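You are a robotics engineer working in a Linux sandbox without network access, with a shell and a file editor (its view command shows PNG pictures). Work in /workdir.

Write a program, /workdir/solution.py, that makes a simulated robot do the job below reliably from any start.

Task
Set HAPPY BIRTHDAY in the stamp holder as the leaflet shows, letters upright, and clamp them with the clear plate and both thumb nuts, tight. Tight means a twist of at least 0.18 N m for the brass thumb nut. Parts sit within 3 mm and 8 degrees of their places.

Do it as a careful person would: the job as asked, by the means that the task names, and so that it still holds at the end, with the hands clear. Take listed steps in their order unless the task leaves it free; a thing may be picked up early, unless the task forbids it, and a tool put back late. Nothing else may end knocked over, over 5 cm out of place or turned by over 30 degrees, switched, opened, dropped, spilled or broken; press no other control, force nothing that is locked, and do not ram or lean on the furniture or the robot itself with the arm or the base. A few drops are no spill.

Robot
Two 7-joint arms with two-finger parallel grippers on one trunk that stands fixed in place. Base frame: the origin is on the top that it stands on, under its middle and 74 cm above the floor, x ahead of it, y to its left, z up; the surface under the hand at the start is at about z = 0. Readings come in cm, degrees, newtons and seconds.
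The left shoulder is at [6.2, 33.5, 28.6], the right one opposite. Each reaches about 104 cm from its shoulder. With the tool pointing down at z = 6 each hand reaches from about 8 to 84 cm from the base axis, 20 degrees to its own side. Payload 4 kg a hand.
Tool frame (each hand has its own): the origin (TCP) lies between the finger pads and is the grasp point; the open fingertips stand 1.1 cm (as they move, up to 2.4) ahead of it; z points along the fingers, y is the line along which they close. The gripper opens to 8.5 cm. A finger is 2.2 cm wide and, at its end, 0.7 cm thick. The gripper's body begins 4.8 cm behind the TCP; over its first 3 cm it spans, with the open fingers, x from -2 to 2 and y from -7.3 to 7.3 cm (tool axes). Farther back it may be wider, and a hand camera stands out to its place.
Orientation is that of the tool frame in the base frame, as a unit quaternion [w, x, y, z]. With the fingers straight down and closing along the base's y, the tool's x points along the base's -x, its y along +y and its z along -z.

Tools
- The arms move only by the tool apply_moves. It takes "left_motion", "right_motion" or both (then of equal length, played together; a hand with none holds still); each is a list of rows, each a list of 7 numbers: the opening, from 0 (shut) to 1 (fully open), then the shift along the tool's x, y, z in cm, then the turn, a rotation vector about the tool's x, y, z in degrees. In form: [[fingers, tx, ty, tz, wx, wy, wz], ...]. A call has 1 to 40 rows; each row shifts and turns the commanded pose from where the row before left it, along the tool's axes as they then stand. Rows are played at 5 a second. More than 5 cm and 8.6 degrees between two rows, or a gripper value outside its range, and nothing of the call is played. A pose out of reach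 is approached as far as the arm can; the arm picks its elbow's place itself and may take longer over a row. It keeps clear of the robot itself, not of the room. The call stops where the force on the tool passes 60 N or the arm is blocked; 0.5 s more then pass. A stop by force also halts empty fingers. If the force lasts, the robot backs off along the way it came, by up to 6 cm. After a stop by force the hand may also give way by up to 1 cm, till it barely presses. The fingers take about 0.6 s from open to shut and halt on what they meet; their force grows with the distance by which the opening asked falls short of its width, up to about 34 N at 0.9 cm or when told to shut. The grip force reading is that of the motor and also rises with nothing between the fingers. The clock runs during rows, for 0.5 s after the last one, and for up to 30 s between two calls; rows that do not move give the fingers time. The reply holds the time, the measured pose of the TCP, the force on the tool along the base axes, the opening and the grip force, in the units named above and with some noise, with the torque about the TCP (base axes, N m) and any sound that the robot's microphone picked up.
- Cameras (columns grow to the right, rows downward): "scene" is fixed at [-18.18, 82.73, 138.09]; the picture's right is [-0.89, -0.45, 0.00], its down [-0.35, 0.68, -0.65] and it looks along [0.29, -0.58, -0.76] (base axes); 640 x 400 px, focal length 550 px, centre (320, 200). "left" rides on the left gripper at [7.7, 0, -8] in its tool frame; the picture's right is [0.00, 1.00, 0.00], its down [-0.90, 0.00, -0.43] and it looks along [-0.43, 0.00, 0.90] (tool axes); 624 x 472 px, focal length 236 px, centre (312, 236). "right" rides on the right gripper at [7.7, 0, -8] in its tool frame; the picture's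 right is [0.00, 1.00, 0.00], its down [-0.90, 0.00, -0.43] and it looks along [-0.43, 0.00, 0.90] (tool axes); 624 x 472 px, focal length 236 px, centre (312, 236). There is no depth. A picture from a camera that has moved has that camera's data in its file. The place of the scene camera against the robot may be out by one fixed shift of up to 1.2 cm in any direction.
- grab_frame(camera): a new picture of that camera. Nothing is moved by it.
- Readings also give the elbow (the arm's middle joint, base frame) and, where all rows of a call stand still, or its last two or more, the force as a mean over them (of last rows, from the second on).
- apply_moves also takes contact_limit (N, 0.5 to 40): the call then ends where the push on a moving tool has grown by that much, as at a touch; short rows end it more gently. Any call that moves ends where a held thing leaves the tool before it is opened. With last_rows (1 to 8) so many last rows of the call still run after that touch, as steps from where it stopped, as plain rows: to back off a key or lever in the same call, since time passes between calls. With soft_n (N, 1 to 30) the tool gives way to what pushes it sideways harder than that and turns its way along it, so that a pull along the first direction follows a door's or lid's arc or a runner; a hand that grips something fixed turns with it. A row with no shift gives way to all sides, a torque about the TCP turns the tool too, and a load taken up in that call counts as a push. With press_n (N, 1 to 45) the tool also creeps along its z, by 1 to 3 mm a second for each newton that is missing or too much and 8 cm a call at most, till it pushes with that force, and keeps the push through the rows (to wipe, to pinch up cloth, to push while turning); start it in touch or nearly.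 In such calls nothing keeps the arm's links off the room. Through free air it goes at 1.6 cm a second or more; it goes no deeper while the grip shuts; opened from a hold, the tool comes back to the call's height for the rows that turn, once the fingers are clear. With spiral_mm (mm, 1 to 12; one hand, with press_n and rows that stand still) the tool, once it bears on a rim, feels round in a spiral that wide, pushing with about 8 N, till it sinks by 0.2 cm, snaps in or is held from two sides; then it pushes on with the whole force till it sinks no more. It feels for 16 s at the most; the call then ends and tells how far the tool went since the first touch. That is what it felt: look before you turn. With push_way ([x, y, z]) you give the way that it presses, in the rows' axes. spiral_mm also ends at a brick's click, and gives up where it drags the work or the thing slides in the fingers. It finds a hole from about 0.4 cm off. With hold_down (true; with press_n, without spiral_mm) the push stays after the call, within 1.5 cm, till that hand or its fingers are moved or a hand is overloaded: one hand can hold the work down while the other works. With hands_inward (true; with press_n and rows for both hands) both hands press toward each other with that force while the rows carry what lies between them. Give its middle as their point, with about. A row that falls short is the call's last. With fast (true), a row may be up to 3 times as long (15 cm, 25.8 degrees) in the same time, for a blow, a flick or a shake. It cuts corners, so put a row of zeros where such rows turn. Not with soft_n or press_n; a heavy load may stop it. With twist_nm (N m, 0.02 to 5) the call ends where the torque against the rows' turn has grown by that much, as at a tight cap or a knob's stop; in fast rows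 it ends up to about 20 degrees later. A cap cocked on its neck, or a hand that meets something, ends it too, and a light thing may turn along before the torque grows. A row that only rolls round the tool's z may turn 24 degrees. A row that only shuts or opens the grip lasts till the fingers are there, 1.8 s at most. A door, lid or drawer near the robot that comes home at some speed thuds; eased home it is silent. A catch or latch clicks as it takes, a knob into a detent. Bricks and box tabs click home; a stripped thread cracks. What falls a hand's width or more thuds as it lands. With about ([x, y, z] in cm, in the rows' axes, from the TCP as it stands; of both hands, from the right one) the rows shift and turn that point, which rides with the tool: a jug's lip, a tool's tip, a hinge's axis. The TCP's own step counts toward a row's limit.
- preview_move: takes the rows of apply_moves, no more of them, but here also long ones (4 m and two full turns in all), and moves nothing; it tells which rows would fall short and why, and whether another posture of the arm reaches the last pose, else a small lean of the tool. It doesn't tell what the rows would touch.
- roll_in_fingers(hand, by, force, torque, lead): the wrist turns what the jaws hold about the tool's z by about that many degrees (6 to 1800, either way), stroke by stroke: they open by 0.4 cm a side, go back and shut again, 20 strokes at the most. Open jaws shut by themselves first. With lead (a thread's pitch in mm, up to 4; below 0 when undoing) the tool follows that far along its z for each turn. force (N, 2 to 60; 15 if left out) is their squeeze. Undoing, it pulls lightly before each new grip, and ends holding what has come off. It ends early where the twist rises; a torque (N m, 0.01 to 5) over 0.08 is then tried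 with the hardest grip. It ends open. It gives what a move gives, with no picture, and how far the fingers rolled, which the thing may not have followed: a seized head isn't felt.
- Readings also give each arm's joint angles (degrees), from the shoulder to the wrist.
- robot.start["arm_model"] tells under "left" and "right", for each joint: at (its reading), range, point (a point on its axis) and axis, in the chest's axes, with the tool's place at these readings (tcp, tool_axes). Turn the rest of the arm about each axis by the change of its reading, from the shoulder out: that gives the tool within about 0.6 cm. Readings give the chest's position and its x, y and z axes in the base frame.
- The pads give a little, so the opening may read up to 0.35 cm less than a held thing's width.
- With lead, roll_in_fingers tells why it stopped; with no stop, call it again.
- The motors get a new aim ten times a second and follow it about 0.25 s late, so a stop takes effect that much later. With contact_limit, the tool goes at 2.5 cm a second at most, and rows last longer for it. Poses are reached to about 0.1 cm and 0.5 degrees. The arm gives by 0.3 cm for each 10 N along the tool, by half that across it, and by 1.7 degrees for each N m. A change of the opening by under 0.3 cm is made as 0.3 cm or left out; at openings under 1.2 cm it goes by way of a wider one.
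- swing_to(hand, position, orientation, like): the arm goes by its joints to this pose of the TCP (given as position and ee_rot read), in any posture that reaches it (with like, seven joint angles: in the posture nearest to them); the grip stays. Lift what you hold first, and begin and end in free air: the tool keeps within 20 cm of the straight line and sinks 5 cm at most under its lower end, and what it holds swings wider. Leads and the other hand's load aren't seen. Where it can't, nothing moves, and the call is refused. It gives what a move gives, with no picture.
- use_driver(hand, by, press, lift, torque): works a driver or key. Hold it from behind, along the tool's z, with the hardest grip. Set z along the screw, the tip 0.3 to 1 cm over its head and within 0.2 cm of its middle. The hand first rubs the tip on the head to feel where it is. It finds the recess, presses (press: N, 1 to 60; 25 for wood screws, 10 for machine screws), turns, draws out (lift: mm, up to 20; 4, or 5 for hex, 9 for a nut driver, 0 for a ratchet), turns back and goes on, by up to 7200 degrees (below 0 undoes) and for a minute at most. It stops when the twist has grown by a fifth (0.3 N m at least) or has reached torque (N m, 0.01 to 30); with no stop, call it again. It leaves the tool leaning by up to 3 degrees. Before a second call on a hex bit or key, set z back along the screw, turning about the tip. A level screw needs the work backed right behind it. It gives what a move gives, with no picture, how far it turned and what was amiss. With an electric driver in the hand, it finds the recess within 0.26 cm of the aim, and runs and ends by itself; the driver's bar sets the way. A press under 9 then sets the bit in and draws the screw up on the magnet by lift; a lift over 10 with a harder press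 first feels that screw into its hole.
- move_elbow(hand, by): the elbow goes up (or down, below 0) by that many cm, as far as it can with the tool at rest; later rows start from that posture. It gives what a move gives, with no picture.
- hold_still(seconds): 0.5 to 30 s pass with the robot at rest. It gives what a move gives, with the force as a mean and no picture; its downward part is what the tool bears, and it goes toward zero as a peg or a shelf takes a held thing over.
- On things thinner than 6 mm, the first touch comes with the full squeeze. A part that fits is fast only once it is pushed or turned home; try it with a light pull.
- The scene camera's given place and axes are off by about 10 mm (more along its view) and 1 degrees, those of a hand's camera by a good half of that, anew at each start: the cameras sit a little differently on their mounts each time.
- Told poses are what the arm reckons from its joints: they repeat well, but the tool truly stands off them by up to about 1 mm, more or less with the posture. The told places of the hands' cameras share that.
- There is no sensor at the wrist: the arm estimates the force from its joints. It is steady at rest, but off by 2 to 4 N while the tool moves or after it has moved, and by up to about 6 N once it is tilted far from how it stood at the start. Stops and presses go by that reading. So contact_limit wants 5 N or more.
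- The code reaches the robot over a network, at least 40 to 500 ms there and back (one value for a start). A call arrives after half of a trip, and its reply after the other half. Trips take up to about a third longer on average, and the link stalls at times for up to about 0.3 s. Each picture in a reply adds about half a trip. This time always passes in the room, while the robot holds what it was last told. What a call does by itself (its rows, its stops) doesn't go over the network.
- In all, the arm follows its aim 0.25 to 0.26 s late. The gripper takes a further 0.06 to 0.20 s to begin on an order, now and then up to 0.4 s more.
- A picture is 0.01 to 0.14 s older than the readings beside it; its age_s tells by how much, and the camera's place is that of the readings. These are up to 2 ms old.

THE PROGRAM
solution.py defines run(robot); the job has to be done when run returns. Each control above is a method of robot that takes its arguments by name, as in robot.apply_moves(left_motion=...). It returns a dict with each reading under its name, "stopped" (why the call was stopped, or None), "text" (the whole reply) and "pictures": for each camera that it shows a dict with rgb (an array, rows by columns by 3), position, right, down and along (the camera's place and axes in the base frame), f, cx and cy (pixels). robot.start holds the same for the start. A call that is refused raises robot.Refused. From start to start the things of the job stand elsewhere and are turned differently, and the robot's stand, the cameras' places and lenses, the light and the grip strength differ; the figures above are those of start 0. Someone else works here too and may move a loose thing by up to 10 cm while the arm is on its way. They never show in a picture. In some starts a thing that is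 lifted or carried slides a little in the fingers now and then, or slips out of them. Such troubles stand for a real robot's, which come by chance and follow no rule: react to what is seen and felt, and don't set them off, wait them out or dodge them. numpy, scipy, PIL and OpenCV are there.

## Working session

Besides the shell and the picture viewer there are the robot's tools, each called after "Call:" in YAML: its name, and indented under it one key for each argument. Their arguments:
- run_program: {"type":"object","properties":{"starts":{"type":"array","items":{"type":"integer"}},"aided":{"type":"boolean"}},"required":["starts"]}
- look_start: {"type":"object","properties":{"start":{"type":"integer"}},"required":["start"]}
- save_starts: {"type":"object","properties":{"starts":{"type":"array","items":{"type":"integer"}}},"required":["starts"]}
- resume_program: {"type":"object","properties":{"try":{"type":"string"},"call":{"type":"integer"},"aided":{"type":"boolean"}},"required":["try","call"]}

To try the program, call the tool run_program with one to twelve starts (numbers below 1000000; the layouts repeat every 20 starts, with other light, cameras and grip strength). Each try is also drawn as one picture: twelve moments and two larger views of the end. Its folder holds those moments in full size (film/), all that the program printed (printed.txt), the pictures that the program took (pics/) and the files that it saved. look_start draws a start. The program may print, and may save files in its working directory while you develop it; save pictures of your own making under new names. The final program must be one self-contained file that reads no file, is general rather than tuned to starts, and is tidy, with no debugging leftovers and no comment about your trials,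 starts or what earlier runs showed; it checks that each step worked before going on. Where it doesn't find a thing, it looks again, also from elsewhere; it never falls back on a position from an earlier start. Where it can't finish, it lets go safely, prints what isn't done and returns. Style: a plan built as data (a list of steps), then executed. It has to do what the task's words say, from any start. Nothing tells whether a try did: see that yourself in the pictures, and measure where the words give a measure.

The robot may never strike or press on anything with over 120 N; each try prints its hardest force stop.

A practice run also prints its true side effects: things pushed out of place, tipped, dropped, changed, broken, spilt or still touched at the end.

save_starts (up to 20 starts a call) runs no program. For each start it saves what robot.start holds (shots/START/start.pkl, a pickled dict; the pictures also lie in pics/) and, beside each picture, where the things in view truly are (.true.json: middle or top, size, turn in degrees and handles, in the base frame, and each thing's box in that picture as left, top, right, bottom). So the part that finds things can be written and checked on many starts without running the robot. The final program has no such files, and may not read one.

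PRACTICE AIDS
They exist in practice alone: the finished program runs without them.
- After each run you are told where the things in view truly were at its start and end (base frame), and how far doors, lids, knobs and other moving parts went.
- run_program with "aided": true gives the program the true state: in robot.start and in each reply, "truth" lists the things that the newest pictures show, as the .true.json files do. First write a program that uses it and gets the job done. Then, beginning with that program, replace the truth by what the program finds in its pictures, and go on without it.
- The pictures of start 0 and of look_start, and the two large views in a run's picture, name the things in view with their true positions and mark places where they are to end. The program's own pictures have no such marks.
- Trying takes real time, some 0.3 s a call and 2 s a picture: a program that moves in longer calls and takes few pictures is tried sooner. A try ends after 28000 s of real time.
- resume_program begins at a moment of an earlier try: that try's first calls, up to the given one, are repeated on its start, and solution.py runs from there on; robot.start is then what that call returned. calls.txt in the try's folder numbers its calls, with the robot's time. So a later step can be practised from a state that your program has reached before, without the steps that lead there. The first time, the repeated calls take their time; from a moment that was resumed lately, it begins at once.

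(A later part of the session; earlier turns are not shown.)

```bash
cd /workdir && cat src/a_geom.py src/b_view.py src/c_holder.py
```

```text
"""Set HAPPY BIRTHDAY in the stamp holder and clamp it with the clear plate and both thumb nuts.

The hand cameras are first set right on the holder's slots, and then find and read the pegs, the plate and the nuts.
Each thing is looked at again just before it is gripped, in the fingers over its place, and after it is let go.
PLAN, at the end of the file, lists the steps.

Lengths are in cm and angles in degrees. Places are in the base frame unless said otherwise.
The holder's own frame has x toward the tops of the letters and y toward the start of the lines.
"""
import functools
import itertools
from dataclasses import dataclass, field, replace

import cv2
import numpy as np
from scipy.ndimage import map_coordinates
from scipy.optimize import minimize
from scipy.spatial.transform import Rotation

# ---------------------------------------------------------------- the parts

LINES = (("HAPPY", 1.9), ("BIRTHDAY", -1.9))       # text and its x in the holder
TEXT = {letter for text, _ in LINES for letter in text}
SLOT_PITCH, SLOT_WIDTH, SLOT_DEPTH = 2.0, 1.6, 1.55
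HOLDER_SIZE = (7.2, 22.4, 1.7)
HOLDER_TOP = 3.2
STUD_Y, STUD_HEIGHT, STUD_RADIUS = 9.8, 4.4, 0.4
BOARD_HEIGHT = 1.5
PEG_SIZE, RUBBER_SIZE = (1.5, 1.5, 4.0), (1.0, 1.0, 0.44)
PLATE_SIZE = (5.8, 22.4, 0.45)
PLATE_HOLE = 0.5
HANDLE_SIZE = (1.8, 10.0, 2.85)
NUT_RADIUS, NUT_BORE, NUT_HEIGHT, NUT_FLATS = 1.39, 0.39, 1.7, 2.7
NUT_HEAD, NUT_COLLAR = 1.12, 0.78                  # the head's height, and the radius of the collar below it
NUT_SLIP = 0.78                                    # how far a nut slides over a stud before the thread takes
THREAD_LEAD = 0.125
NUT_TURNS = (STUD_HEIGHT - NUT_SLIP - (PEG_SIZE[2] - SLOT_DEPTH + PLATE_SIZE[2])) / THREAD_LEAD
NUT_GAP = NUT_FLATS + 1.5                          # the fingers' opening that clears a nut's corners
SNUG, TIGHT = 0.08, 0.25                           # N m, the latter with a margin over the 0.18 asked for
NUT, PLATE = "nut", "plate"
FALLEN = FALLEN_PEG, FALLEN_NUT = "fallen peg", "fallen nut"
SIZES = {PLATE: PLATE_SIZE, **dict.fromkeys((NUT, FALLEN_NUT), (2 * NUT_RADIUS, 2 * NUT_RADIUS, NUT_HEIGHT))}
LEAFLET_FOOT, LEAFLET_LEAN = 24.0, 26.0            # the leaflet leans back from behind the board
LEAFLET_WIDTH = 42.0

# Wooden fittings of the board as (centre, size) in the holder's frame, z = 0 at the holder's top.
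FITTINGS = (
    [((x, s * 23.9, -0.9), (3.0, 17.0, 1.6)) for x in (0.5, 7.5) for s in (1, -1)]
    + [((s * 4.2, 0.0, -1.25), (1.0, 5.0, 0.9)) for s in (1, -1)]
    + [((0.0, s * 11.8, -1.25), (5.0, 1.0, 0.9)) for s in (1, -1)]
    + [((11.5, s * 6.9, -1.3), (5.0, 1.2, 0.8)) for s in (1, -1)])
BOARD = ((6.0, 0.0, -2.45), (32.0, 80.0, 1.5))
BOARD_RIM = [part for s in (1, -1) for part in (
    ((6.0 + s * 15.8, 0.0, -1.7), (0.6, 80.0, 0.0)), ((6.0 + s * 16.0, 0.0, -2.45), (0.0, 80.0, 1.5)),
    ((6.0, s * 39.8, -1.7), (32.0, 0.6, 0.0)), ((6.0, s * 40.0, -2.45), (32.0, 0.0, 1.5)))]
RACK_SLOTS = np.array([(x, s * y) for x in (0.5, 7.5) for y in (17.0, 21.6, 26.2, 30.8) for s in (1, -1)])
RACK_FLOOR, PLATE_REST = 0.2, 1.25                 # a rack's slots and the resting plate's top, over the board
WORK_WIDTH, ELBOW_WIDTH = 60.5, 51.0               # how far hands and elbows may go from the holder: a wall is near
WORK_DEPTH = 42.0

# ---------------------------------------------------------------- the robot

HANDS = ("left", "right")
SIDE, OTHER = {"left": 1, "right": -1}, {"left": "right", "right": "left"}
FULL_GAP = 8.5
UPPER_ARM, FOREARM, WRIST_TO_TCP = 42.1, 31.4, 30.95
CAMERA_PLACE = np.array([7.7, 0.0, -8.0])
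CAMERA_AXES = np.array([[0, 1, 0], [-0.9029, 0, -0.4299], [-0.4299, 0, 0.9029]]).T
UP = np.array([0.0, 0.0, 1.0])


class Trouble(Exception):
    """A step did not work out; the hand is safe and the step may be tried again."""


# ---------------------------------------------------------------- geometry

def unit(v):
    return v / np.maximum(np.linalg.norm(v, axis=-1, keepdims=True), 1e-9)


def square_to(v, line):
    """The part of v that is square to a line."""
    return v - unit(line) * (v @ unit(line))


def wrap(angle):
    return (angle + 180.0) % 360.0 - 180.0


def azimuth(v):
    return float(np.degrees(np.arctan2(v[1], v[0])))


def angle_between(a, b):
    return float(np.degrees(np.arccos(np.clip(unit(a) @ unit(b), -1, 1))))


def turn(axis, angle):
    return Rotation.from_euler(axis, angle, degrees=True).as_matrix()


def spin(vector):
    return cv2.Rodrigues(np.radians(np.asarray(vector, float)))[0]


@dataclass(frozen=True, eq=False)
class Frame:
    """A rigid pose: origin p and axes R."""
    p: np.ndarray
    R: np.ndarray = field(default_factory=lambda: np.eye(3))

    def __matmul__(self, other):
        return Frame(self.out(other.p), self.R @ other.R)

    def out(self, points):
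        return np.asarray(points, float) @ self.R.T + self.p

    def into(self, points):
        return (np.asarray(points, float) - self.p) @ self.R

    def inverse(self):
        return Frame(-self.R.T @ self.p, self.R.T)

    def shifted(self, shift):
        return Frame(self.p + shift, self.R)

    def nudged(self, x):
        """The frame moved by x[:3] and turned by x[3:6], both in its own axes."""
        return Frame(self.out(x[:3]), self.R @ spin(x[3:6]))

    @property
    def yaw(self):
        return azimuth(self.R[:, 0])

    @property
    def tilt(self):
        return angle_between(self.R[:, 2], UP)


def level(p, yaw=0.0):
    return Frame(np.array(p, float), turn("z", yaw))


CAMERA_MOUNT = Frame(CAMERA_PLACE, Rotation.from_matrix(CAMERA_AXES).as_matrix())
FINGERS_DOWN = np.diag([1.0, -1.0, -1.0])
CORNERS = np.array(list(itertools.product((-1, 1), repeat=3)), float)


@dataclass(frozen=True, eq=False)
class Box:
    frame: Frame
    half: np.ndarray

    @staticmethod
    def at(frame, centre, size):
        return Box(Frame(frame.out(centre), frame.R), np.array(size, float) / 2)

    def corners(self, grow=0.0):
        return self.frame.out(CORNERS * (self.half + grow))

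    def top(self):
        return self.corners()[:, 2].max()

    def distance(self, points):
        """Distance from the box to each point, negative inside."""
        d = np.abs(self.frame.into(points)) - self.half
        return np.linalg.norm(np.maximum(d, 0), axis=-1) + np.minimum(d.max(-1), 0)

    def hides(self, eye, points, grow=0.0):
        """Whether the box stands between the eye and each point."""
        start = self.frame.into(eye)
        step = self.frame.into(points) - start
        step = np.where(np.abs(step) < 1e-9, 1e-9, step)
        a, b = (-self.half - grow - start) / step, (self.half + grow - start) / step
        enter, leave = np.minimum(a, b).max(-1), np.maximum(a, b).min(-1)
        return (enter < leave) & (enter < 0.99) & (leave > 0)

    def skin(self, spacing):
        """Points all over the surface."""
        axes = [np.linspace(-h, h, int(np.ceil(2 * h / spacing)) + 1) for h in self.half]
        grid = np.stack(np.meshgrid(*axes), -1).reshape(-1, 3)
        return self.frame.out(grid[(np.abs(grid) >= self.half - 1e-6).any(1)])


@dataclass(frozen=True, eq=False)
class Aim:
    """A tool pose. yaw is where the camera stands out to, counted on through whole turns;
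    lean tips the hand toward the camera's side; roll tips the line along which the fingers close."""
    p: np.ndarray
    yaw: float
    lean: float = 0.0
    roll: float = 0.0

    @staticmethod
    def of(frame, near_yaw):
        yaw, roll, lean = Rotation.from_matrix(frame.R @ FINGERS_DOWN).as_euler("ZXY", degrees=True)
        return Aim(frame.p, near_yaw + wrap(yaw - near_yaw), lean, roll)

    @property
    def frame(self):
        R = Rotation.from_euler("ZXY", [self.yaw, self.roll, self.lean], degrees=True).as_matrix()
        return Frame(np.array(self.p, float), R @ FINGERS_DOWN)

    def toward(self, other, share):
        return Aim(*(a + (b - a) * share for a, b in zip(
            (np.asarray(self.p, float), self.yaw, self.lean, self.roll),
            (np.asarray(other.p, float), other.yaw, other.lean, other.roll))))

    def differs(self, other, shift, angle):
        turned = np.abs([self.yaw - other.yaw, self.lean - other.lean, self.roll - other.roll]).max()
        return np.linalg.norm(self.p - other.p) > shift or turned > angle

    def shifted(self, shift):
        return replace(self, p=np.asarray(self.p, float) + shift)

    def raised(self, height):
        return self.shifted(height * UP)

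    def at_height(self, z):
        return self.raised(z - self.p[2])


def fingertip(gap):
    """How far the fingertips stand ahead of the TCP: they swing forward as they shut."""
    return 1.1 + np.sqrt(5.75 ** 2 - (3.7 - (8.54 - gap) / 2) ** 2) - 4.4


def finger_boxes(gap):
    """The pads, the links behind them and the palm, in the tool frame."""
    tip, inner = fingertip(gap), gap / 2
    knuckle, heel = (inner + 0.75, tip - 4.45), (inner + 2.55, tip - 5.1)
    bars = [((inner + 0.38, tip), (inner + 0.38, tip - 3.8), 2.2, 0.76),
            ((inner + 0.55, tip - 1.0), (inner + 0.9, tip - 4.6), 2.2, 0.8),
            ((inner + 0.3, tip - 4.4), (inner + 2.8, tip - 5.3), 2.7, 1.2),
            ((knuckle[0], knuckle[1] + 0.5), (1.32, -7.75), 3.9, 1.1),
            (heel, (5.4 + gap / 10, -6.4 - gap / 3.7), 2.0, 1.3),
            ((0.0, -7.0), (4.0, -7.0), 4.0, 3.8),
            ((2.0, -7.2), (5.2 + gap / 10, -7.4 - gap / 5), 3.6, 2.6)]
    boxes = []
    for (start, end, width, thickness), s in itertools.product(bars, (1, -1)):
        a, b = (np.array([0, s * y, z]) for y, z in (start, end))
        R = np.column_stack([[1, 0, 0], np.cross(unit(b - a), [1, 0, 0]), unit(b - a)])
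        boxes.append(Box(Frame((a + b) / 2, R), np.array([width, thickness, np.linalg.norm(b - a)]) / 2))
    return boxes


@functools.lru_cache(maxsize=None)
def hand_points(gap):
    """Points on the whole hand in the tool frame, and the room that each wants around it."""
    origin = Frame(np.zeros(3))
    bulk = [Box.at(origin, (0, 0, -11.0), (7.6, 8.4, 6.4)),       # palm
            Box.at(origin, (0, 0, -24.0), (9.0, 9.0, 20.0)),      # wrist
            Box.at(origin, (7.3, 0, -10.0), (7.0, 5.0, 6.4)),     # camera
            Box.at(origin, (5.5, 0, -17.5), (7.0, 9.4, 6.0))]     # hood on the wrist
    fingers = finger_boxes(gap)
    groups = ([(box.skin(0.4), 0.0) for box in fingers[:4]] + [(box.skin(0.8), 0.2) for box in fingers[4:]]
              + [(box.skin(1.4), 0.5) for box in bulk])
    return (np.concatenate([points for points, _ in groups]),
            np.concatenate([np.full(len(points), room) for points, room in groups]))


# ---------------------------------------------------------------- pictures

class View:
    """One picture of a hand camera, with the tool pose at which it was taken."""

    def __init__(self, hand, picture, gap, mount=CAMERA_MOUNT):
        self.hand, self.gap, self.mount = hand, gap, mount
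        self.rgb = cv2.GaussianBlur(picture["rgb"].astype(np.float32), (0, 0), 0.5)
        self.grey = picture["rgb"].mean(2).astype(np.float32)
        self.focal = picture["f"]
        self.centre = np.array([picture["cx"], picture["cy"]]) - 0.5
        axes = np.column_stack([picture["right"], picture["down"], picture["along"]])
        told = Frame(np.array(picture["position"], float), Rotation.from_matrix(axes).as_matrix())
        self.tool = told @ CAMERA_MOUNT.inverse()
        self.fields = {}           # the open field for each mount that has been assumed

    @property
    def eye(self):
        return self.tool @ self.mount

    def project(self, points, eye=None):
        q = (eye or self.eye).into(points)
        return q[..., :2] / np.maximum(q[..., 2:], 0.3) * self.focal + self.centre

    def rays(self, pixels):
        flat = (np.asarray(pixels, float) - self.centre) / self.focal
        return unit(np.concatenate([flat, np.ones(flat.shape[:-1] + (1,))], -1) @ self.eye.R.T)

    def hit(self, pixels, z):
        rays, eye = self.rays(pixels), self.eye.p
        return eye + rays * (z - eye[2]) / np.minimum(rays[..., 2:], -1e-3)

    def fineness(self, point):
        """Pixels to a cm of a level face at the point."""
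        eye, ray = self.eye, unit(point - self.eye.p)
        return self.focal / max(eye.into(point)[2], 1.0) * np.sqrt(max(-ray[2], 0) / max(ray @ eye.R[:, 2], 0.1))

    def faces(self, point):
        """Whether a level face at the point is seen steeply and finely enough to be measured."""
        return unit(self.eye.p - point)[2] > 0.62 and self.fineness(point) > 8

    def cover(self, boxes, grow=0.0):
        """The pixels that the boxes cover."""
        mask, eye = np.zeros(self.rgb.shape[:2], np.uint8), self.eye
        for box in boxes:
            corners = box.corners(grow)
            if eye.into(corners)[:, 2].max() > 1.0:
                hull = cv2.convexHull(np.round(self.project(corners, eye) * 8).astype(np.int32))
                cv2.fillConvexPoly(mask, hull, 1, shift=3)
        return mask > 0

    def open_field(self):
        """The pixels that show the room and not the robot's own fingers."""
        if self.mount not in self.fields:
            grow = 0.5 if self.mount is CAMERA_MOUNT else 0.06
            free = ~self.cover([Box(self.tool @ b.frame, b.half) for b in finger_boxes(self.gap)], grow)
            free[:2], free[-2:], free[:, :2], free[:, -2:] = False, False, False, False
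            self.fields[self.mount] = free
        return self.fields[self.mount]

    def sees(self, points, boxes=(), grow=0.0):
        eye = self.eye
        seen = lookup(self.open_field(), self.project(points, eye)) & (eye.into(points)[..., 2] > 2.0)
        for box in boxes:
            seen &= ~box.hides(eye.p, points, grow)
        return seen

    def patch(self, image, frame, half, scale):
        """The image laid flat onto a frame's x-y plane, x up and y to the left, and what of it is seen."""
        xs, ys = ((np.arange(int(round(2 * h * scale)))[::-1] + 0.5) / scale - h for h in half)
        grid = frame.out(np.stack([*np.meshgrid(xs, ys, indexing="ij"), np.zeros((len(xs), len(ys)))], -1))
        pixels = self.project(grid).astype(np.float32)
        flat = cv2.remap(image, pixels, None, cv2.INTER_LINEAR, borderMode=cv2.BORDER_REPLICATE)
        return flat, lookup(self.open_field(), pixels)


def lookup(image, pixels):
    """The values at the nearest pixels; the border stands in for what lies outside."""
    columns = np.clip(np.rint(pixels[..., 0]), 0, image.shape[1] - 1).astype(int)
    rows = np.clip(np.rint(pixels[..., 1]), 0, image.shape[0] - 1).astype(int)
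    return image[rows, columns]


def ratio(view, a, b):
    """How much stronger one colour channel is than another, whatever the brightness."""
    return np.log((view.rgb[..., a] + 10) / (view.rgb[..., b] + 10))


def peaks(score, least, size):
    return zip(*np.nonzero((score > least) & (score == cv2.dilate(score, np.ones((size, size))))))


def sample(image, pixels):
    return map_coordinates(image, [pixels[..., 1], pixels[..., 0]], order=1, mode="nearest")


@dataclass
class Outline:
    """Points on a thing's edges, with the edges' directions and the ways toward their inner side."""
    points: np.ndarray
    along: np.ndarray
    inward: np.ndarray

    def __add__(self, other):
        return Outline(*(np.concatenate([a, b]) for a, b in zip(vars(self).values(), vars(other).values())))

    def only(self, keep):
        return Outline(self.points[keep], self.along[keep], self.inward[keep])

    def placed(self, frame):
        return Outline(frame.out(self.points), self.along @ frame.R.T, self.inward @ frame.R.T)


def rectangle(centre, size, spacing, hollow=False):
    rows = []
    for axis, sign in itertools.product((0, 1), (1, -1)):
        normal, along, reach = np.eye(3)[axis] * sign, np.eye(3)[1 - axis], size[1 - axis] / 2 - 0.25
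        for t in np.linspace(-reach, reach, max(2, int(2 * reach / spacing) + 1)):
            rows.append((centre + normal * size[axis] / 2 + along * t, along, normal if hollow else -normal))
    return Outline(*(np.array(column) for column in zip(*rows)))


def circle(centre, radius, count, hollow=False):
    a = np.arange(count) * 2 * np.pi / count
    out = np.column_stack([np.cos(a), np.sin(a), 0 * a])
    return Outline(centre + radius * out, np.cross(UP, out), out if hollow else -out)


def find_edges(view, image, outline, reach, signed=True, eye=None):
    """Search across each outline point for the steepest step, which if signed rises inward.
    Gives the pixels found, the search directions and the steps' heights."""
    start = view.project(outline.points, eye)
    along = unit(view.project(outline.points + 0.01 * outline.along, eye) - start)
    across = np.column_stack([-along[:, 1], along[:, 0]])
    inward = view.project(outline.points + 0.01 * outline.inward, eye) - start
    across *= np.where((across * inward).sum(1) < 0, -1, 1)[:, None]
    offsets = np.arange(-reach - 1.0, reach + 1.01, 0.5)
    line = start[:, None] + across[:, None] * offsets[:, None]
    strip = line[None] + np.array([-1, 0, 1])[:, None, None, None] * along[:, None]
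    planes = [image] if image.ndim == 2 else [image[..., k] for k in range(image.shape[2])]
    profile = np.stack([sample(plane, strip).mean(0) for plane in planes])
    steps = profile[..., 2:] - profile[..., :-2]
    steps = steps[0] if signed else np.linalg.norm(steps, axis=0)
    best, index = steps[:, 1:-1].argmax(1) + 1, np.arange(len(start))
    before, peak, after = (steps[index, best + k] for k in (-1, 0, 1))
    shift = np.clip(0.5 * (before - after) / np.minimum(before - 2 * peak + after, -1e-6), -1, 1)
    peak = np.where((peak >= before) & (peak >= after), peak, 0.0)
    return start + across * (offsets[best + 1] + 0.5 * shift)[:, None], across, peak


def solve(residuals, x, spread, softness, rounds=4):
    """Robust least squares; spread tells how far each unknown is expected to lie from zero."""
    x, spread = np.array(x, float), np.asarray(spread, float)
    for _ in range(rounds):
        r = residuals(x)
        J = np.column_stack([(residuals(x + step) - r) / 1e-4 for step in np.eye(len(x)) * 1e-4])
        weight = 1 / (1 + (r / softness) ** 2) / 0.5 ** 2
        x -= np.linalg.solve(J.T @ (J * weight[:, None]) + np.diag(spread ** -2),
                             J.T @ (weight * r) + x / spread ** 2)
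    return x


def fit_edges(parts, place, spread, reaches, floor=3.0):
    """Fit outlines to pictures. parts holds (view, image, outline, signed); place(x, k) gives the
    thing's frame and the camera's frame for part k. Edges may seem a little fatter or thinner
    than they are, which is fitted as well. Gives x and, for each part, the share of points on an edge."""
    x, shares = np.zeros(len(spread) + 1), np.zeros(len(parts))
    used = [(k, *part) for k, part in enumerate(parts) if len(part[2].points)]
    for reach in reaches if used else ():
        found = []
        for k, view, image, outline, signed in used:
            frame, eye = place(x[:-1], k)
            pixels, across, height = find_edges(view, image, outline.placed(frame), reach, signed, eye)
            keep = height > floor
            found.append((k, view, outline.points[keep], pixels[keep], across[keep]))

        def residuals(y):
            gaps = []
            for k, view, points, pixels, across in found:
                frame, eye = place(y[:-1], k)
                gaps.append(((view.project(frame.out(points), eye) - pixels) * across).sum(1) - y[-1])
            return gaps

        x = solve(lambda y: np.concatenate(residuals(y)), x, [*spread, 0.3], max(0.5, reach / 4), rounds=3)
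        for (k, _, _, outline, _), gaps in zip(used, residuals(x)):
            shares[k] = np.sum(np.abs(gaps) < 0.8) / len(outline.points)
    return x[:-1], shares


# ---------------------------------------------------------------- the holder and the cameras' mounts

@dataclass(frozen=True)
class Slot:
    letter: str
    x: float
    y: float


SLOTS = [Slot(letter, x, ((len(text) - 1) / 2 - k) * SLOT_PITCH)
         for text, x in LINES for k, letter in enumerate(text)]


def holder_outline():
    outline = rectangle(np.zeros(3), HOLDER_SIZE, 0.5)
    for slot in SLOTS:
        outline += rectangle(np.array([slot.x, slot.y, 0.0]), (SLOT_WIDTH, SLOT_WIDTH), 0.5, hollow=True)
    return outline


def spot_holder(view, around, half, yaws):
    """Match the pattern of the empty slots in a picture. Gives the holder's frame and the match."""
    scale, reach = 6, 13.0

    def contrast(image):
        return cv2.GaussianBlur(image, (0, 0), 0.2 * scale) - cv2.GaussianBlur(image, (0, 0), 1.2 * scale)

    flat, seen = view.patch(np.log(view.rgb[..., 2] + 20), level(around), np.add(half, reach), scale)
    flat = contrast(flat) * cv2.erode(seen.astype(np.float32), np.ones((7, 7)))
    ticks = reach - (np.arange(int(2 * reach * scale)) + 0.5) / scale
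    grid = np.stack(np.meshgrid(ticks, ticks, indexing="ij"), -1)
    best = (-1.0, None)
    for yaw in yaws:
        q = grid @ turn("z", yaw)[:2, :2]
        pattern = (np.abs(q) < np.array(HOLDER_SIZE[:2]) / 2).all(-1).astype(np.float32) * 0.7
        for slot in SLOTS:
            pattern[(np.abs(q - (slot.x, slot.y)) < SLOT_WIDTH / 2).all(-1)] = -0.3
        _, score, _, (column, row) = cv2.minMaxLoc(cv2.matchTemplate(flat, contrast(pattern), cv2.TM_CCORR_NORMED))
        if score > best[0]:
            best = (score, level(np.add(around, (half[0] - row / scale, half[1] - column / scale, 0)), yaw))
    return best[1], best[0]


def calibrate(views, holder):
    """Find how a camera truly sits on its hand, and the holder, from pictures taken all round it:
    first how far ahead it sits, then roughly from the pattern of the slots, then finely from their edges."""
    marks = np.array([(x, y, 0.0) for x in (-2, 2) for y in (-6, 0, 6)])
    nominal, outline = level((*holder.p[:2], HOLDER_TOP), holder.yaw), holder_outline()
    spread = np.array([0.6, 0.6, 1.2] + [1.0] * 3 + [3, 3, 0.3, 5])

    def unpack(x):
        return CAMERA_MOUNT.nudged(x[:6]), nominal.nudged(np.r_[x[6:9], 0, 0, x[9]])

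    def matches(x):
        mount, frame = unpack(x)
        for view in views:
            view.mount = mount
            yield view, *spot_holder(view, frame.p, (3, 3), frame.yaw + np.arange(-4, 4.1, 1.0))

    def residuals(x):
        mount, frame = unpack(x)
        return np.concatenate([(view.project(frame.out(marks), view.tool @ mount) - pixels).ravel() / 3
                               for view, pixels in sightings])

    def place(x, k):
        mount, frame = unpack(known + x[:10])
        return frame, parts[k][0].tool.nudged(x[10 + 6 * k:16 + 6 * k]) @ mount

    known = max(np.outer(range(-2, 3), np.eye(10)[2]), key=lambda x: sum(score for _, _, score in matches(x)))
    for _ in range(2):
        sightings = [(view, view.project(frame.out(marks))) for view, frame, score in matches(known) if score > 0.3]
        if len(sightings) < 3:
            raise Trouble("the holder is not seen from enough sides")
        known = solve(residuals, known, spread, 1.0, rounds=8)
        parts = [(view, view.rgb[..., 2], outline.only(view.sees(unpack(known)[1].out(outline.points))), True)
                 for view, _ in sightings]
        x, shares = fit_edges(parts, place, [*spread, *([0.015] * 3 + [0.03] * 3) * len(parts)], (4, 3, 2, 1.5, 1.5))
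        known += x[:10]
    if shares.mean() < 0.6:
        raise Trouble("the holder's edges do not fit the pictures")
    return unpack(known)


def refit_holder(view, holder, others):
    """The holder as one near picture shows it, which takes up the arm's small errors there; or None."""
    outline = holder_outline()
    points = holder.out(outline.points)
    keep = view.sees(points, others, 0.08) & (np.linalg.norm(points - view.eye.p, axis=1) < 26)

    def place(x, _):
        return holder.nudged(np.r_[x[:3], 0, 0, x[3]]), view.eye

    x, shares = fit_edges([(view, view.rgb[..., 2], outline.only(keep), True)], place,
                          (0.2, 0.2, 0.02, 0.5), (3, 2, 1.5))
    return place(x, 0)[0] if keep.sum() > 25 and shares[0] > 0.5 else None
```

```bash
cd /workdir && cat src/d1_labels.py src/d2_parts.py src/d3_fallen.py
```

```text
# ---------------------------------------------------------------- the pegs' labels

# The letters' strokes in mm from the label's middle, as (right, up); E, K and N are spare pegs.
STROKE_WIDTH, LETTER_HEIGHT = 2.1, 11.2
STEM, RIGHT_STEM = [(-1.7, -5.6), (-1.7, 5.6)], [(1.7, -5.6), (1.7, 5.6)]
GLYPHS = {
    "A": [[(-1.95, -5.6), (-0.85, 5.6), (0.85, 5.6), (1.95, -5.6)], [(-1.6, -2.9), (1.6, -2.9)]],
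    "B": [STEM, [(-1.7, 4.9), (0.9, 4.7), (1.5, 3.8), (1.5, 1.9), (0.7, 0.6), (-1.7, 0.5)],
          [(0.7, 0.6), (1.7, -0.9), (1.7, -3.5), (0.9, -4.7), (-1.7, -4.8)]],
    "D": [STEM, [(-1.7, 4.9), (0.9, 4.7), (1.6, 3.5), (1.6, -3.6), (0.9, -4.7), (-1.7, -4.9)]],
    "E": [[(1.2, 4.6), (-1.2, 4.6), (-1.2, -4.6), (1.3, -4.6)], [(-1.2, -5.6), (-1.2, 5.6)], [(-1.2, 0.1), (1.1, 0.1)]],
    "H": [STEM, RIGHT_STEM, [(-1.7, 0.4), (1.7, 0.4)]],
    "I": [[(0.0, -5.6), (0.0, 5.6)]],
    "K": [STEM, [(1.7, 5.6), (0.3, 0.3), (1.9, -5.6)]],
    "N": [STEM, RIGHT_STEM, [(-1.7, 5.6), (1.7, -5.6)]],
    "P": [STEM, [(-1.7, 4.9), (0.7, 4.7), (1.5, 3.4), (1.5, 1.0), (0.9, -0.1), (-1.7, -0.2)]],
    "R": [STEM, [(-1.7, 4.7), (0.9, 4.7), (1.5, 3.8), (1.5, 1.6), (0.6, 0.5), (-1.7, 0.6)],
          [(0.6, 0.5), (1.5, -0.9), (1.5, -5.6)]],
    "T": [[(0.0, -5.6), (0.0, 5.6)], [(-1.5, 4.6), (1.5, 4.6)]],
    "Y": [[(-1.8, 5.6), (0.0, -1.6), (1.8, 5.6)], [(0.0, -1.6), (0.0, -5.6)]]}
LETTERS = "".join(GLYPHS)
LABEL_STEP = 0.05
LABEL_MISFIT, KNOWN_MISFIT, HELD_MISFIT = 0.32, 0.42, 0.62
LABEL_GRID = np.stack(np.meshgrid(np.arange(13, -14, -1), np.arange(11, -12, -1), [0], indexing="ij"),
                      -1)[:, :, 0] * LABEL_STEP


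def draw_glyph(letter, blur):
    """The ink of a letter on the label's grid."""
    ink = np.zeros((200, 200), np.uint8)
    for stroke in GLYPHS[letter]:
        points = np.round((99.5 + np.multiply(stroke, (10, -10))) * 16).astype(np.int32)
        cv2.polylines(ink, [points], False, 255, round(STROKE_WIDTH * 10) - 1, cv2.LINE_AA, shift=4)
    ink[np.abs(np.arange(200) - 99.5) > LETTER_HEIGHT * 5] = 0
    return sample(cv2.GaussianBlur(ink / 255.0, (0, 0), blur * 100), 99.5 - LABEL_GRID[..., 1::-1] * 100)


@functools.lru_cache(maxsize=None)
def label_models(blur):
    """For each letter, the ways in which a picture of its label may vary: ink, paper and shading,
    sharpness, and small shifts and turns. Gives these and their least squares inverses."""
    x, y = LABEL_GRID[..., 0], LABEL_GRID[..., 1]
    models = []
    for letter in LETTERS:
        ink = draw_glyph(letter, blur)
        dx, dy = np.gradient(ink, -LABEL_STEP)
        models.append([-ink, np.ones_like(x), dx, dy, x * dy - y * dx, x, y, ink - draw_glyph(letter, blur * 1.4)])
    models = np.array(models).reshape(len(LETTERS), 8, -1).transpose(0, 2, 1)
    return models, np.linalg.pinv(models)


def read_label(view, frame):
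    """Fit every letter, either way up, to a label that lies about at the frame.
    Gives the best letter, its frame and how ill it fits."""
    blur = np.clip(0.62 * view.eye.into(frame.p)[2] / view.focal, 0.02, 0.1)
    models, inverses = label_models(round(float(blur), 2))
    grid = (LABEL_GRID[..., 0] + 1j * LABEL_GRID[..., 1]).ravel()
    centre = np.zeros((2, len(LETTERS), 1), complex)
    top = centre + np.array([1, -1])[:, None, None]
    for _ in range(7):
        flat = centre + top * grid
        values = sample(view.grey, view.project(frame.out(np.stack([flat.real, flat.imag, 0 * flat.real], -1))))
        fit = inverses @ values[..., None]
        ink = np.maximum(fit[:, :, 0], 1.0)
        centre += top * (np.clip(fit[:, :, 2] / ink, -0.1, 0.1) + 1j * np.clip(fit[:, :, 3] / ink, -0.1, 0.1))
        top = top * np.exp(1j * np.clip(fit[:, :, 4] / ink, -0.15, 0.15))
    limits = np.array([9, 9, 0, 0, 0, 0.15, 0.15, 2.0])[:, None] * ink[..., None]
    fit = np.clip(fit, -limits, limits)
    misfit = (values - (models @ fit)[..., 0]).std(-1) / np.maximum(values.std(-1), 1.0)
    misfit[(ink[..., 0] < 0.45 * fit[:, :, 1, 0]) | (np.abs(centre[..., 0]) > 0.5)] = 1.0
    best = np.unravel_index(misfit.argmin(), misfit.shape)
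    centre, top = centre[best][0], top[best][0]
    return LETTERS[best[1]], frame @ level([centre.real, centre.imag, 0], np.degrees(np.angle(top))), misfit[best]


def stands_out(view, frame):
    """Whether a square of a label's size is paler there than what lies around it."""
    along = np.linspace(-0.4, 0.4, 5)
    sides = [[(s * far, t, 0) if axis else (t, s * far, 0) for t in along]
             for far, axis in ((0.52, 0), (0.97, 0), (0.97, 1)) for s in (1, -1)]
    blue = sample(view.rgb[..., 2], view.project(frame.out(sides))).mean(1)
    return blue[2:].min() < 0.62 * blue[:2].min() and blue[2:].mean() < 0.85 * blue[:2].min()


def spot_labels(view, bench):
    """The letters and frames of the labels of all standing pegs."""
    scale, half = 8, (21.0, 21.0)
    plane = level([*view.eye.p[:2], bench.board + PEG_SIZE[2]])
    flat, seen = view.patch(view.rgb.mean(2), plane, half, scale)
    ticks = (5 - np.arange(11)) / scale
    grid = np.stack(np.meshgrid(ticks, ticks, indexing="ij"), -1)
    yaws, scores = np.arange(0, 180, 15.0), []
    for yaw in yaws:
        along, across = np.abs(grid @ turn("z", yaw)[:2, :2]).transpose(2, 0, 1)
        bar = np.clip((0.6 - along) * 6, 0, 1) * np.clip((0.33 - across) * 4, 0, 1)
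        paper = (np.maximum(along, across) < 0.7) * (1 - bar)
        light, dark = (cv2.filter2D(flat, -1, (k / k.sum()).astype(np.float32)) for k in (paper, bar))
        margin = (np.maximum(along, across) < 0.66) & (across > 0.45)
        margins = cv2.erode(flat, margin.astype(np.uint8), borderType=cv2.BORDER_REPLICATE)
        scores.append((np.minimum(light, 1.25 * margins) - dark) / (light + 15))
    best = np.max(scores, 0) * cv2.erode(seen.astype(np.float32), np.ones((9, 9)))
    found = []
    for row, column in peaks(best, 0.17, 9):
        p = plane.out([half[0] - (row + 0.5) / scale, half[1] - (column + 0.5) / scale, 0])
        frame = level(view.hit(view.project(p), bench.floor(p) + PEG_SIZE[2]),
                      yaws[np.argmax([score[row, column] for score in scores])])
        if view.faces(frame.p) and stands_out(view, frame):
            letter, frame, misfit = read_label(view, frame)
            if misfit < LABEL_MISFIT:
                found.append((letter, frame))
    return found


# ---------------------------------------------------------------- the nuts and the plate

NUT_SHARE = 0.72                                   # how much of a nut's outline has to lie on edges


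def fit_nut(view, frame, freedom, reaches=(3, 2, 1.5), bore=True):
    """Fit a nut's top, letting it shift by about so much along each of the frame's axes."""
    outlines = [circle(np.zeros(3), NUT_RADIUS, 36)] + bore * [circle(np.zeros(3), NUT_BORE, 14, hollow=True)]
    parts = [(view, view.rgb, outline.only(view.sees(frame.out(outline.points))), False) for outline in outlines]
    x, shares = fit_edges(parts, lambda x, _: (frame.nudged(np.r_[x, 0, 0, 0]), view.eye), freedom, reaches, 5.0)
    return frame.nudged(np.r_[x, 0, 0, 0]), shares.mean()


def spot_nuts(view, bench):
    """The names and frames of all nuts that lie flat."""
    scale, half = 6, (21.0, 21.0)
    plane = level([*view.eye.p[:2], bench.board + NUT_HEIGHT])
    glare = view.rgb[..., :2].min(2) > 245
    yellow, seen = view.patch(np.maximum(ratio(view, 1, 2), 0.8 * glare).astype(np.float32), plane, half, scale)
    red, _ = view.patch(np.log(view.rgb[..., 0] + 10), plane, half, scale)
    radius = np.hypot(*np.mgrid[-14:15, -14:15]) / scale
    bore, ring, around = (((radius >= a) & (radius < b)).astype(np.float32)
                          for a, b in ((0, 0.25), (0.6, 1.1), (2.0, 2.35)))

    def mean(image, zone):
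        return cv2.filter2D(image, -1, zone / zone.sum())

    score = np.minimum(mean(yellow, ring) - mean(yellow, around), mean(red, ring) - mean(red, bore))
    score *= cv2.erode(seen.astype(np.float32), (radius < 1.1).astype(np.uint8))
    found = []
    for row, column in peaks(score, 0.25, 13):
        p = plane.out([half[0] - (row + 0.5) / scale, half[1] - (column + 0.5) / scale, 0])
        frame = level(view.hit(view.project(p), bench.floor(p, slots=False) + NUT_HEIGHT))
        if unit(view.eye.p - frame.p)[2] > 0.62:
            frame, share = fit_nut(view, frame, (0.3, 0.3, 0.001))
            if share > NUT_SHARE:
                found.append((NUT, frame))
    return found


def plate_boxes(plate):
    """The clear plate and its handle; the plate's frame lies in the middle of its top."""
    return [Box.at(plate, (0, 0, side * size[2] / 2), size) for side, size in ((-1, PLATE_SIZE), (1, HANDLE_SIZE))]


def fit_plate(view, plate, freedom, reaches, others=()):
    """Fit the plate's edges and holes, letting it shift and turn by about so much in its own axes.
    Gives its frame and how well the edges and the clearer hole fit."""
    holes = [circle(np.array([0, s * STUD_Y, 0.0]), PLATE_HOLE, 24, hollow=True) for s in (1, -1)]
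    parts = []
    for outline in (rectangle(np.zeros(3), PLATE_SIZE, 0.4), *holes):
        seen = view.sees(plate.out(outline.points), [plate_boxes(plate)[1], *others], 0.25)
        parts.append((view, view.rgb[..., 2], outline.only(seen & (seen.sum() > 15)), True))
    x, shares = fit_edges(parts, lambda x, _: (plate.nudged(x), view.eye), freedom, reaches, 1.5)
    return plate.nudged(x), min(shares[0], shares[1:].max())


def shows_handle(view, plate):
    """Whether the plate's brown handle shows where it should; one that is out of sight is taken on trust."""
    def redness(xs, z):
        points = plate.out([(x, y, z) for x in xs for y in np.linspace(-4, 4, 17)])
        return lookup(ratio(view, 0, 1), view.project(points[view.sees(points)]))

    handle, beside = redness((-0.4, 0, 0.4), HANDLE_SIZE[2]), redness((-2.4, 2.4), 0)
    return min(len(handle), len(beside)) < 5 or np.median(handle) > np.percentile(beside, 20) + 0.07


def spot_plate(view, heights, others):
    """Find the plate, whose top lies at about one of the heights, by its brown handle. Gives its frame or None."""
    scale, reach, half = 4, 6.5, (16.0, 16.0)
    plane = level([*view.eye.p[:2], heights[0] + HANDLE_SIZE[2] / 2])
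    flat, seen = view.patch(ratio(view, 0, 1), plane, half, scale)
    flat = np.clip(flat - np.median(flat[seen]), 0, 0.6) * seen
    ticks = reach - np.arange(int(2 * reach * scale) + 1) / scale
    grid = np.stack(np.meshgrid(ticks, ticks, indexing="ij"), -1)
    best = (0.0, None, None)
    for yaw in np.arange(-90, 90, 3.0):
        beyond = (np.abs(grid @ turn("z", yaw)[:2, :2]) - (1.1, 5.3)).max(-1)
        inside, around = beyond < 0, (beyond > 0.5) & (beyond < 1.3)
        score = cv2.filter2D(flat, -1, (inside / inside.sum() - around / around.sum()).astype(np.float32),
                             borderType=cv2.BORDER_CONSTANT)
        _, top, _, cell = cv2.minMaxLoc(score)
        if top > best[0]:
            best = (top, cell, yaw)
    if best[0] < 0.15:
        return None
    _, (column, row), yaw = best
    handle = view.project(plane.out([half[0] - (row + 0.5) / scale, half[1] - (column + 0.5) / scale, 0]))
    resting, askew = (0.5, 0.5, 0.001, 0.001, 0.001, 3), (0.5, 0.5, 0.5, 3, 5, 3)
    for freedom, z, along in itertools.product((resting, askew), heights, (0, 0.6, -0.6, 1.2, -1.2)):
        guess = level([*view.hit(handle, z + HANDLE_SIZE[2] / 2)[:2], z], yaw) @ level([0, along, 0])
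        plate, share = fit_plate(view, guess, freedom, (7, 4, 3, 2, 1.5), others)
        if share > (0.75 if freedom is resting else 0.85):
            return plate
    return None


# ---------------------------------------------------------------- loose things, and those that have fallen over

@dataclass(eq=False)
class Thing:
    """A loose thing. Its frame lies in the middle of its top; a peg's x points to the letter's top."""
    name: str
    frame: Frame
    rays: list = field(default_factory=list)
    fineness: float = 0.0

    @staticmethod
    def lying(name, middle, heading, rise=0.0, roll=0.0):
        """A thing whose top points along the heading and rises by so many degrees."""
        R = Rotation.from_euler("ZYZ", [heading, 90 - rise, roll], degrees=True).as_matrix()
        return Thing(name, Frame(middle + R[:, 2] * SIZES.get(name, PEG_SIZE)[2] / 2, R))

    @property
    def size(self):
        return SIZES.get(self.name, PEG_SIZE)

    @property
    def middle(self):
        return self.frame.out([0, 0, -self.size[2] / 2])

    @property
    def boxes(self):
        if self.name == PLATE:
            return plate_boxes(self.frame)
        return [Box.at(self.frame, (0, 0, -self.size[2] / 2), self.size)]

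    def hulls(self):
        """Points round the body and round the narrower foot: a peg's wood and rubber, or a nut's head and collar."""
        return [self.frame.out(points) for points in (PEG_HULLS if self.size == PEG_SIZE else NUT_HULLS)]

    def set_on(self, z):
        """The same thing with its lowest point at a height."""
        return Thing(self.name, self.frame.shifted((z - np.concatenate(self.hulls())[:, 2].min()) * UP))


def prism(radius, sides, top, bottom):
    ring = circle(np.zeros(3), radius, 2 * sides).points[1::2]
    return np.concatenate([ring + top * UP, ring + bottom * UP])


PEG_HULLS = [prism(width / np.sqrt(2), 4, -top, -bottom) for width, top, bottom in (
    (PEG_SIZE[0], 0, PEG_SIZE[2] - RUBBER_SIZE[2]), (RUBBER_SIZE[0], PEG_SIZE[2] - RUBBER_SIZE[2], PEG_SIZE[2]))]
NUT_HULLS = [prism(NUT_RADIUS, 12, 0, -NUT_HEAD), prism(NUT_COLLAR, 12, -NUT_HEAD, -NUT_HEIGHT)]
RESTS = {FALLEN_PEG: (0,), FALLEN_NUT: (90, 43, 0, -90)}          # how steeply the axis rises when it lies still


def stray_colours(view, bench, without=None):
    """Two images each for pegs and for nuts: where the body's colour shows, from -1 to 1, and where the mark does,
    which is a peg's red rubber or a nut's dark bore. Wood that a known thing accounts for is left at 0."""
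    mat = bench.holder.out([(x, y, BOARD_HEIGHT - HOLDER_TOP) for x in range(-9, 22, 2) for y in range(-39, 40, 2)])
    known = bench.coloured(view.eye.p, without)
    mat = view.project(mat[view.sees(mat, known)])
    free = view.open_field() & ~view.cover(known, 0.18) & (len(mat) > 8)
    warm, red, yellow = (image - (np.percentile(lookup(image, mat), 40) if len(mat) else 0)
                         for image in (ratio(view, 0, 2), ratio(view, 0, 1), ratio(view, 1, 2)))
    red = np.clip((red - 0.35 * warm - 0.2) / 0.1, 0, 1)
    brass = np.clip((yellow - 0.5) / 0.15, -1.0 * free, 1) * (view.rgb[..., :2].min(2) < 245)
    wood = np.clip((warm - 0.31) / 0.1, -1, 1 - 1.5 * red) * free * (brass <= 0)
    filled, around = (cv2.morphologyEx(image, cv2.MORPH_CLOSE, np.ones((21, 21))) for image in (brass, view.rgb[..., 0]))
    bore = np.clip((0.65 - view.rgb[..., 0] / (around + 1)) / 0.3, 0, 1) * (filled > 0)
    return {FALLEN_PEG: (wood, (2.5 * red - 0.5) * free), FALLEN_NUT: (filled, 3 * bore)}


def spot_fallen(views, bench):
    """The names and places at which the pictures agree on a stray piece of wood or brass, the clearest first."""
    ticks = np.arange(-20, WORK_DEPTH, 0.5), np.arange(-WORK_WIDTH, WORK_WIDTH, 0.5), np.arange(-2.4, 1.0, 0.75)
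    grid = bench.holder.out(np.stack(np.meshgrid(*ticks, indexing="ij"), -1))
    votes = {name: [] for name in FALLEN}
    for view in views:
        seen = view.sees(grid, bench.slabs()) & (np.linalg.norm(grid - view.eye.p, axis=-1) < 36)
        for name, (body, _) in stray_colours(view, bench).items():
            votes[name].append(lookup(body, view.project(grid)) * seen)
    found = []
    for name in FALLEN if views else ():
        pro, con = ((sign * np.array(votes[name]) > 0.3).sum(0) for sign in (1, -1))
        solid = cv2.erode(((pro >= 2) * np.maximum(pro - 2 * con, 0)).astype(np.float32), np.ones((2, 2)))
        _, patch, stats, _ = cv2.connectedComponentsWithStats((solid.max(2) > 0).astype(np.uint8))
        score = cv2.blur(solid, (3, 3)) * (solid > 0) * (stats[patch, cv2.CC_STAT_AREA] < 200)[..., None]
        found += [(score[cell], name, grid[cell]) for cell in zip(*np.nonzero(score > 0.6))]
    return [(name, p) for _, name, p in sorted(found, key=lambda entry: -entry[0]) if bench.within_reach(p)]


class Shadow:
    """The stray colours of one picture around a place, against which a thing's outline is tried."""

    def __init__(self, view, bench, name, place, without=None):
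        self.view, self.eye = view, view.eye
        scale = view.focal / max(self.eye.into(place)[2], 5.0)
        self.size = int(9 * scale)
        self.corner = np.round(view.project(place) - self.size / 2)
        hidden = view.cover([box for box in bench.slabs() if box.hides(self.eye.p, place - 0.5 * UP)])
        cut = np.float32([[1, 0, -self.corner[0]], [0, 1, -self.corner[1]]])
        self.body, self.mark = (cv2.warpAffine((image * ~hidden / scale ** 2).astype(np.float32), cut, (self.size,) * 2)
                                for image in stray_colours(view, bench, without)[name])

    def fill(self, points):
        mask = np.zeros((self.size,) * 2, np.uint8)
        points = points - 0.09 * unit(points - points.mean(0))
        pixels = np.round((self.view.project(points, self.eye) - self.corner) * 8).astype(np.int32)
        return cv2.fillConvexPoly(mask, cv2.convexHull(pixels), 255, cv2.LINE_AA, 3).astype(np.float32) / 255

    def masks(self, thing):
        hulls, shows_foot = thing.hulls(), thing.frame.into(self.eye.p)[2] < 0
        body, foot = map(self.fill, hulls)
        if thing.name == FALLEN_NUT:
            bore = circle(-NUT_HEIGHT * shows_foot * UP, NUT_BORE + 0.1, 12).points
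            return np.maximum(body, foot), self.fill(thing.frame.out(bore))
        return (body * (1 - foot), foot) if shows_foot else (body * (1 - self.fill(hulls[0][:4])), foot * (1 - body))

    def score(self, thing):
        body, mark = self.masks(thing)
        return np.vdot(body, self.body) + np.vdot(mark, self.mark)

    def agreement(self, thing):
        """How much of the body's outline has its colour, from -1 to 1, and over how many square cm that is seen."""
        body = self.masks(thing)[0]
        area = np.vdot(body, np.abs(self.body))
        return np.vdot(body, self.body) / max(area, 1e-3), area

    def sets_off(self, thing):
        """Whether the colour ends somewhere round the outline, as that of a wooden floor would not."""
        body = self.fill(np.concatenate(thing.hulls()))
        around = cv2.dilate(body, np.ones((self.size // 5,) * 2)) - body
        return np.vdot(around, self.body) <= 0.4 * np.vdot(around, np.abs(self.body))


def fit_fallen(views, bench, name, place):
    """The peg or nut that lies or leans at about the place, or None."""
    shadows = [Shadow(view, bench, name, place) for view in views]

    def pose(x):
        return Thing.lying(name, x[:3], *(20 * x[3:]))

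    def misfit(x):
        return 0.05 * x[5] ** 2 - np.mean([shadow.score(pose(x)) for shadow in shadows])

    def polish(x, free):
        steps = np.eye(6)[free]
        y = minimize(lambda y: misfit(x + y @ steps), np.zeros(len(free)), method="Nelder-Mead", options=dict(
            initial_simplex=0.4 * np.eye(len(free) + 1)[:, 1:], xatol=0.02, fatol=0.003, maxfev=350)).x
        return x + y @ steps

    starts = [min((np.r_[place, heading / 20, rise / 20, 0] for heading in range(0, 180, 15)), key=misfit)
              for rise in (-85, -40, 0, 40, 85)]
    x = min((polish(start, [0, 1, 2, 3, 4]) for start in starts), key=misfit)
    other_end = np.r_[x[:3] + pose(x).frame.R[:, 2] * RUBBER_SIZE[2], x[3] + 9, -x[4], 0]
    x = min((polish(start, [0, 1, 2, 3, 4, 5]) for start in (x, other_end)), key=misfit)
    for rise in RESTS[name]:
        heading = azimuth(pose(x).frame.R[:, 2])
        rest = Thing.lying(name, x[:3], heading, rise).set_on(bench.floor(x[:3], slots=False))
        if abs(x[2] - rest.middle[2]) < 0.45 and abs(pose(x).frame.tilt - rest.frame.tilt) < 12:
            x = polish(np.r_[rest.middle, heading / 20, rise / 20, 0], [0, 1, 3])
    clear = [share for share, area in (shadow.agreement(pose(x)) for shadow in shadows) if area > 2.0]
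    fits = len(clear) >= 2 and min(clear) > 0.55 and all(shadow.sets_off(pose(x)) for shadow in shadows)
    return pose(x) if fits else None
```

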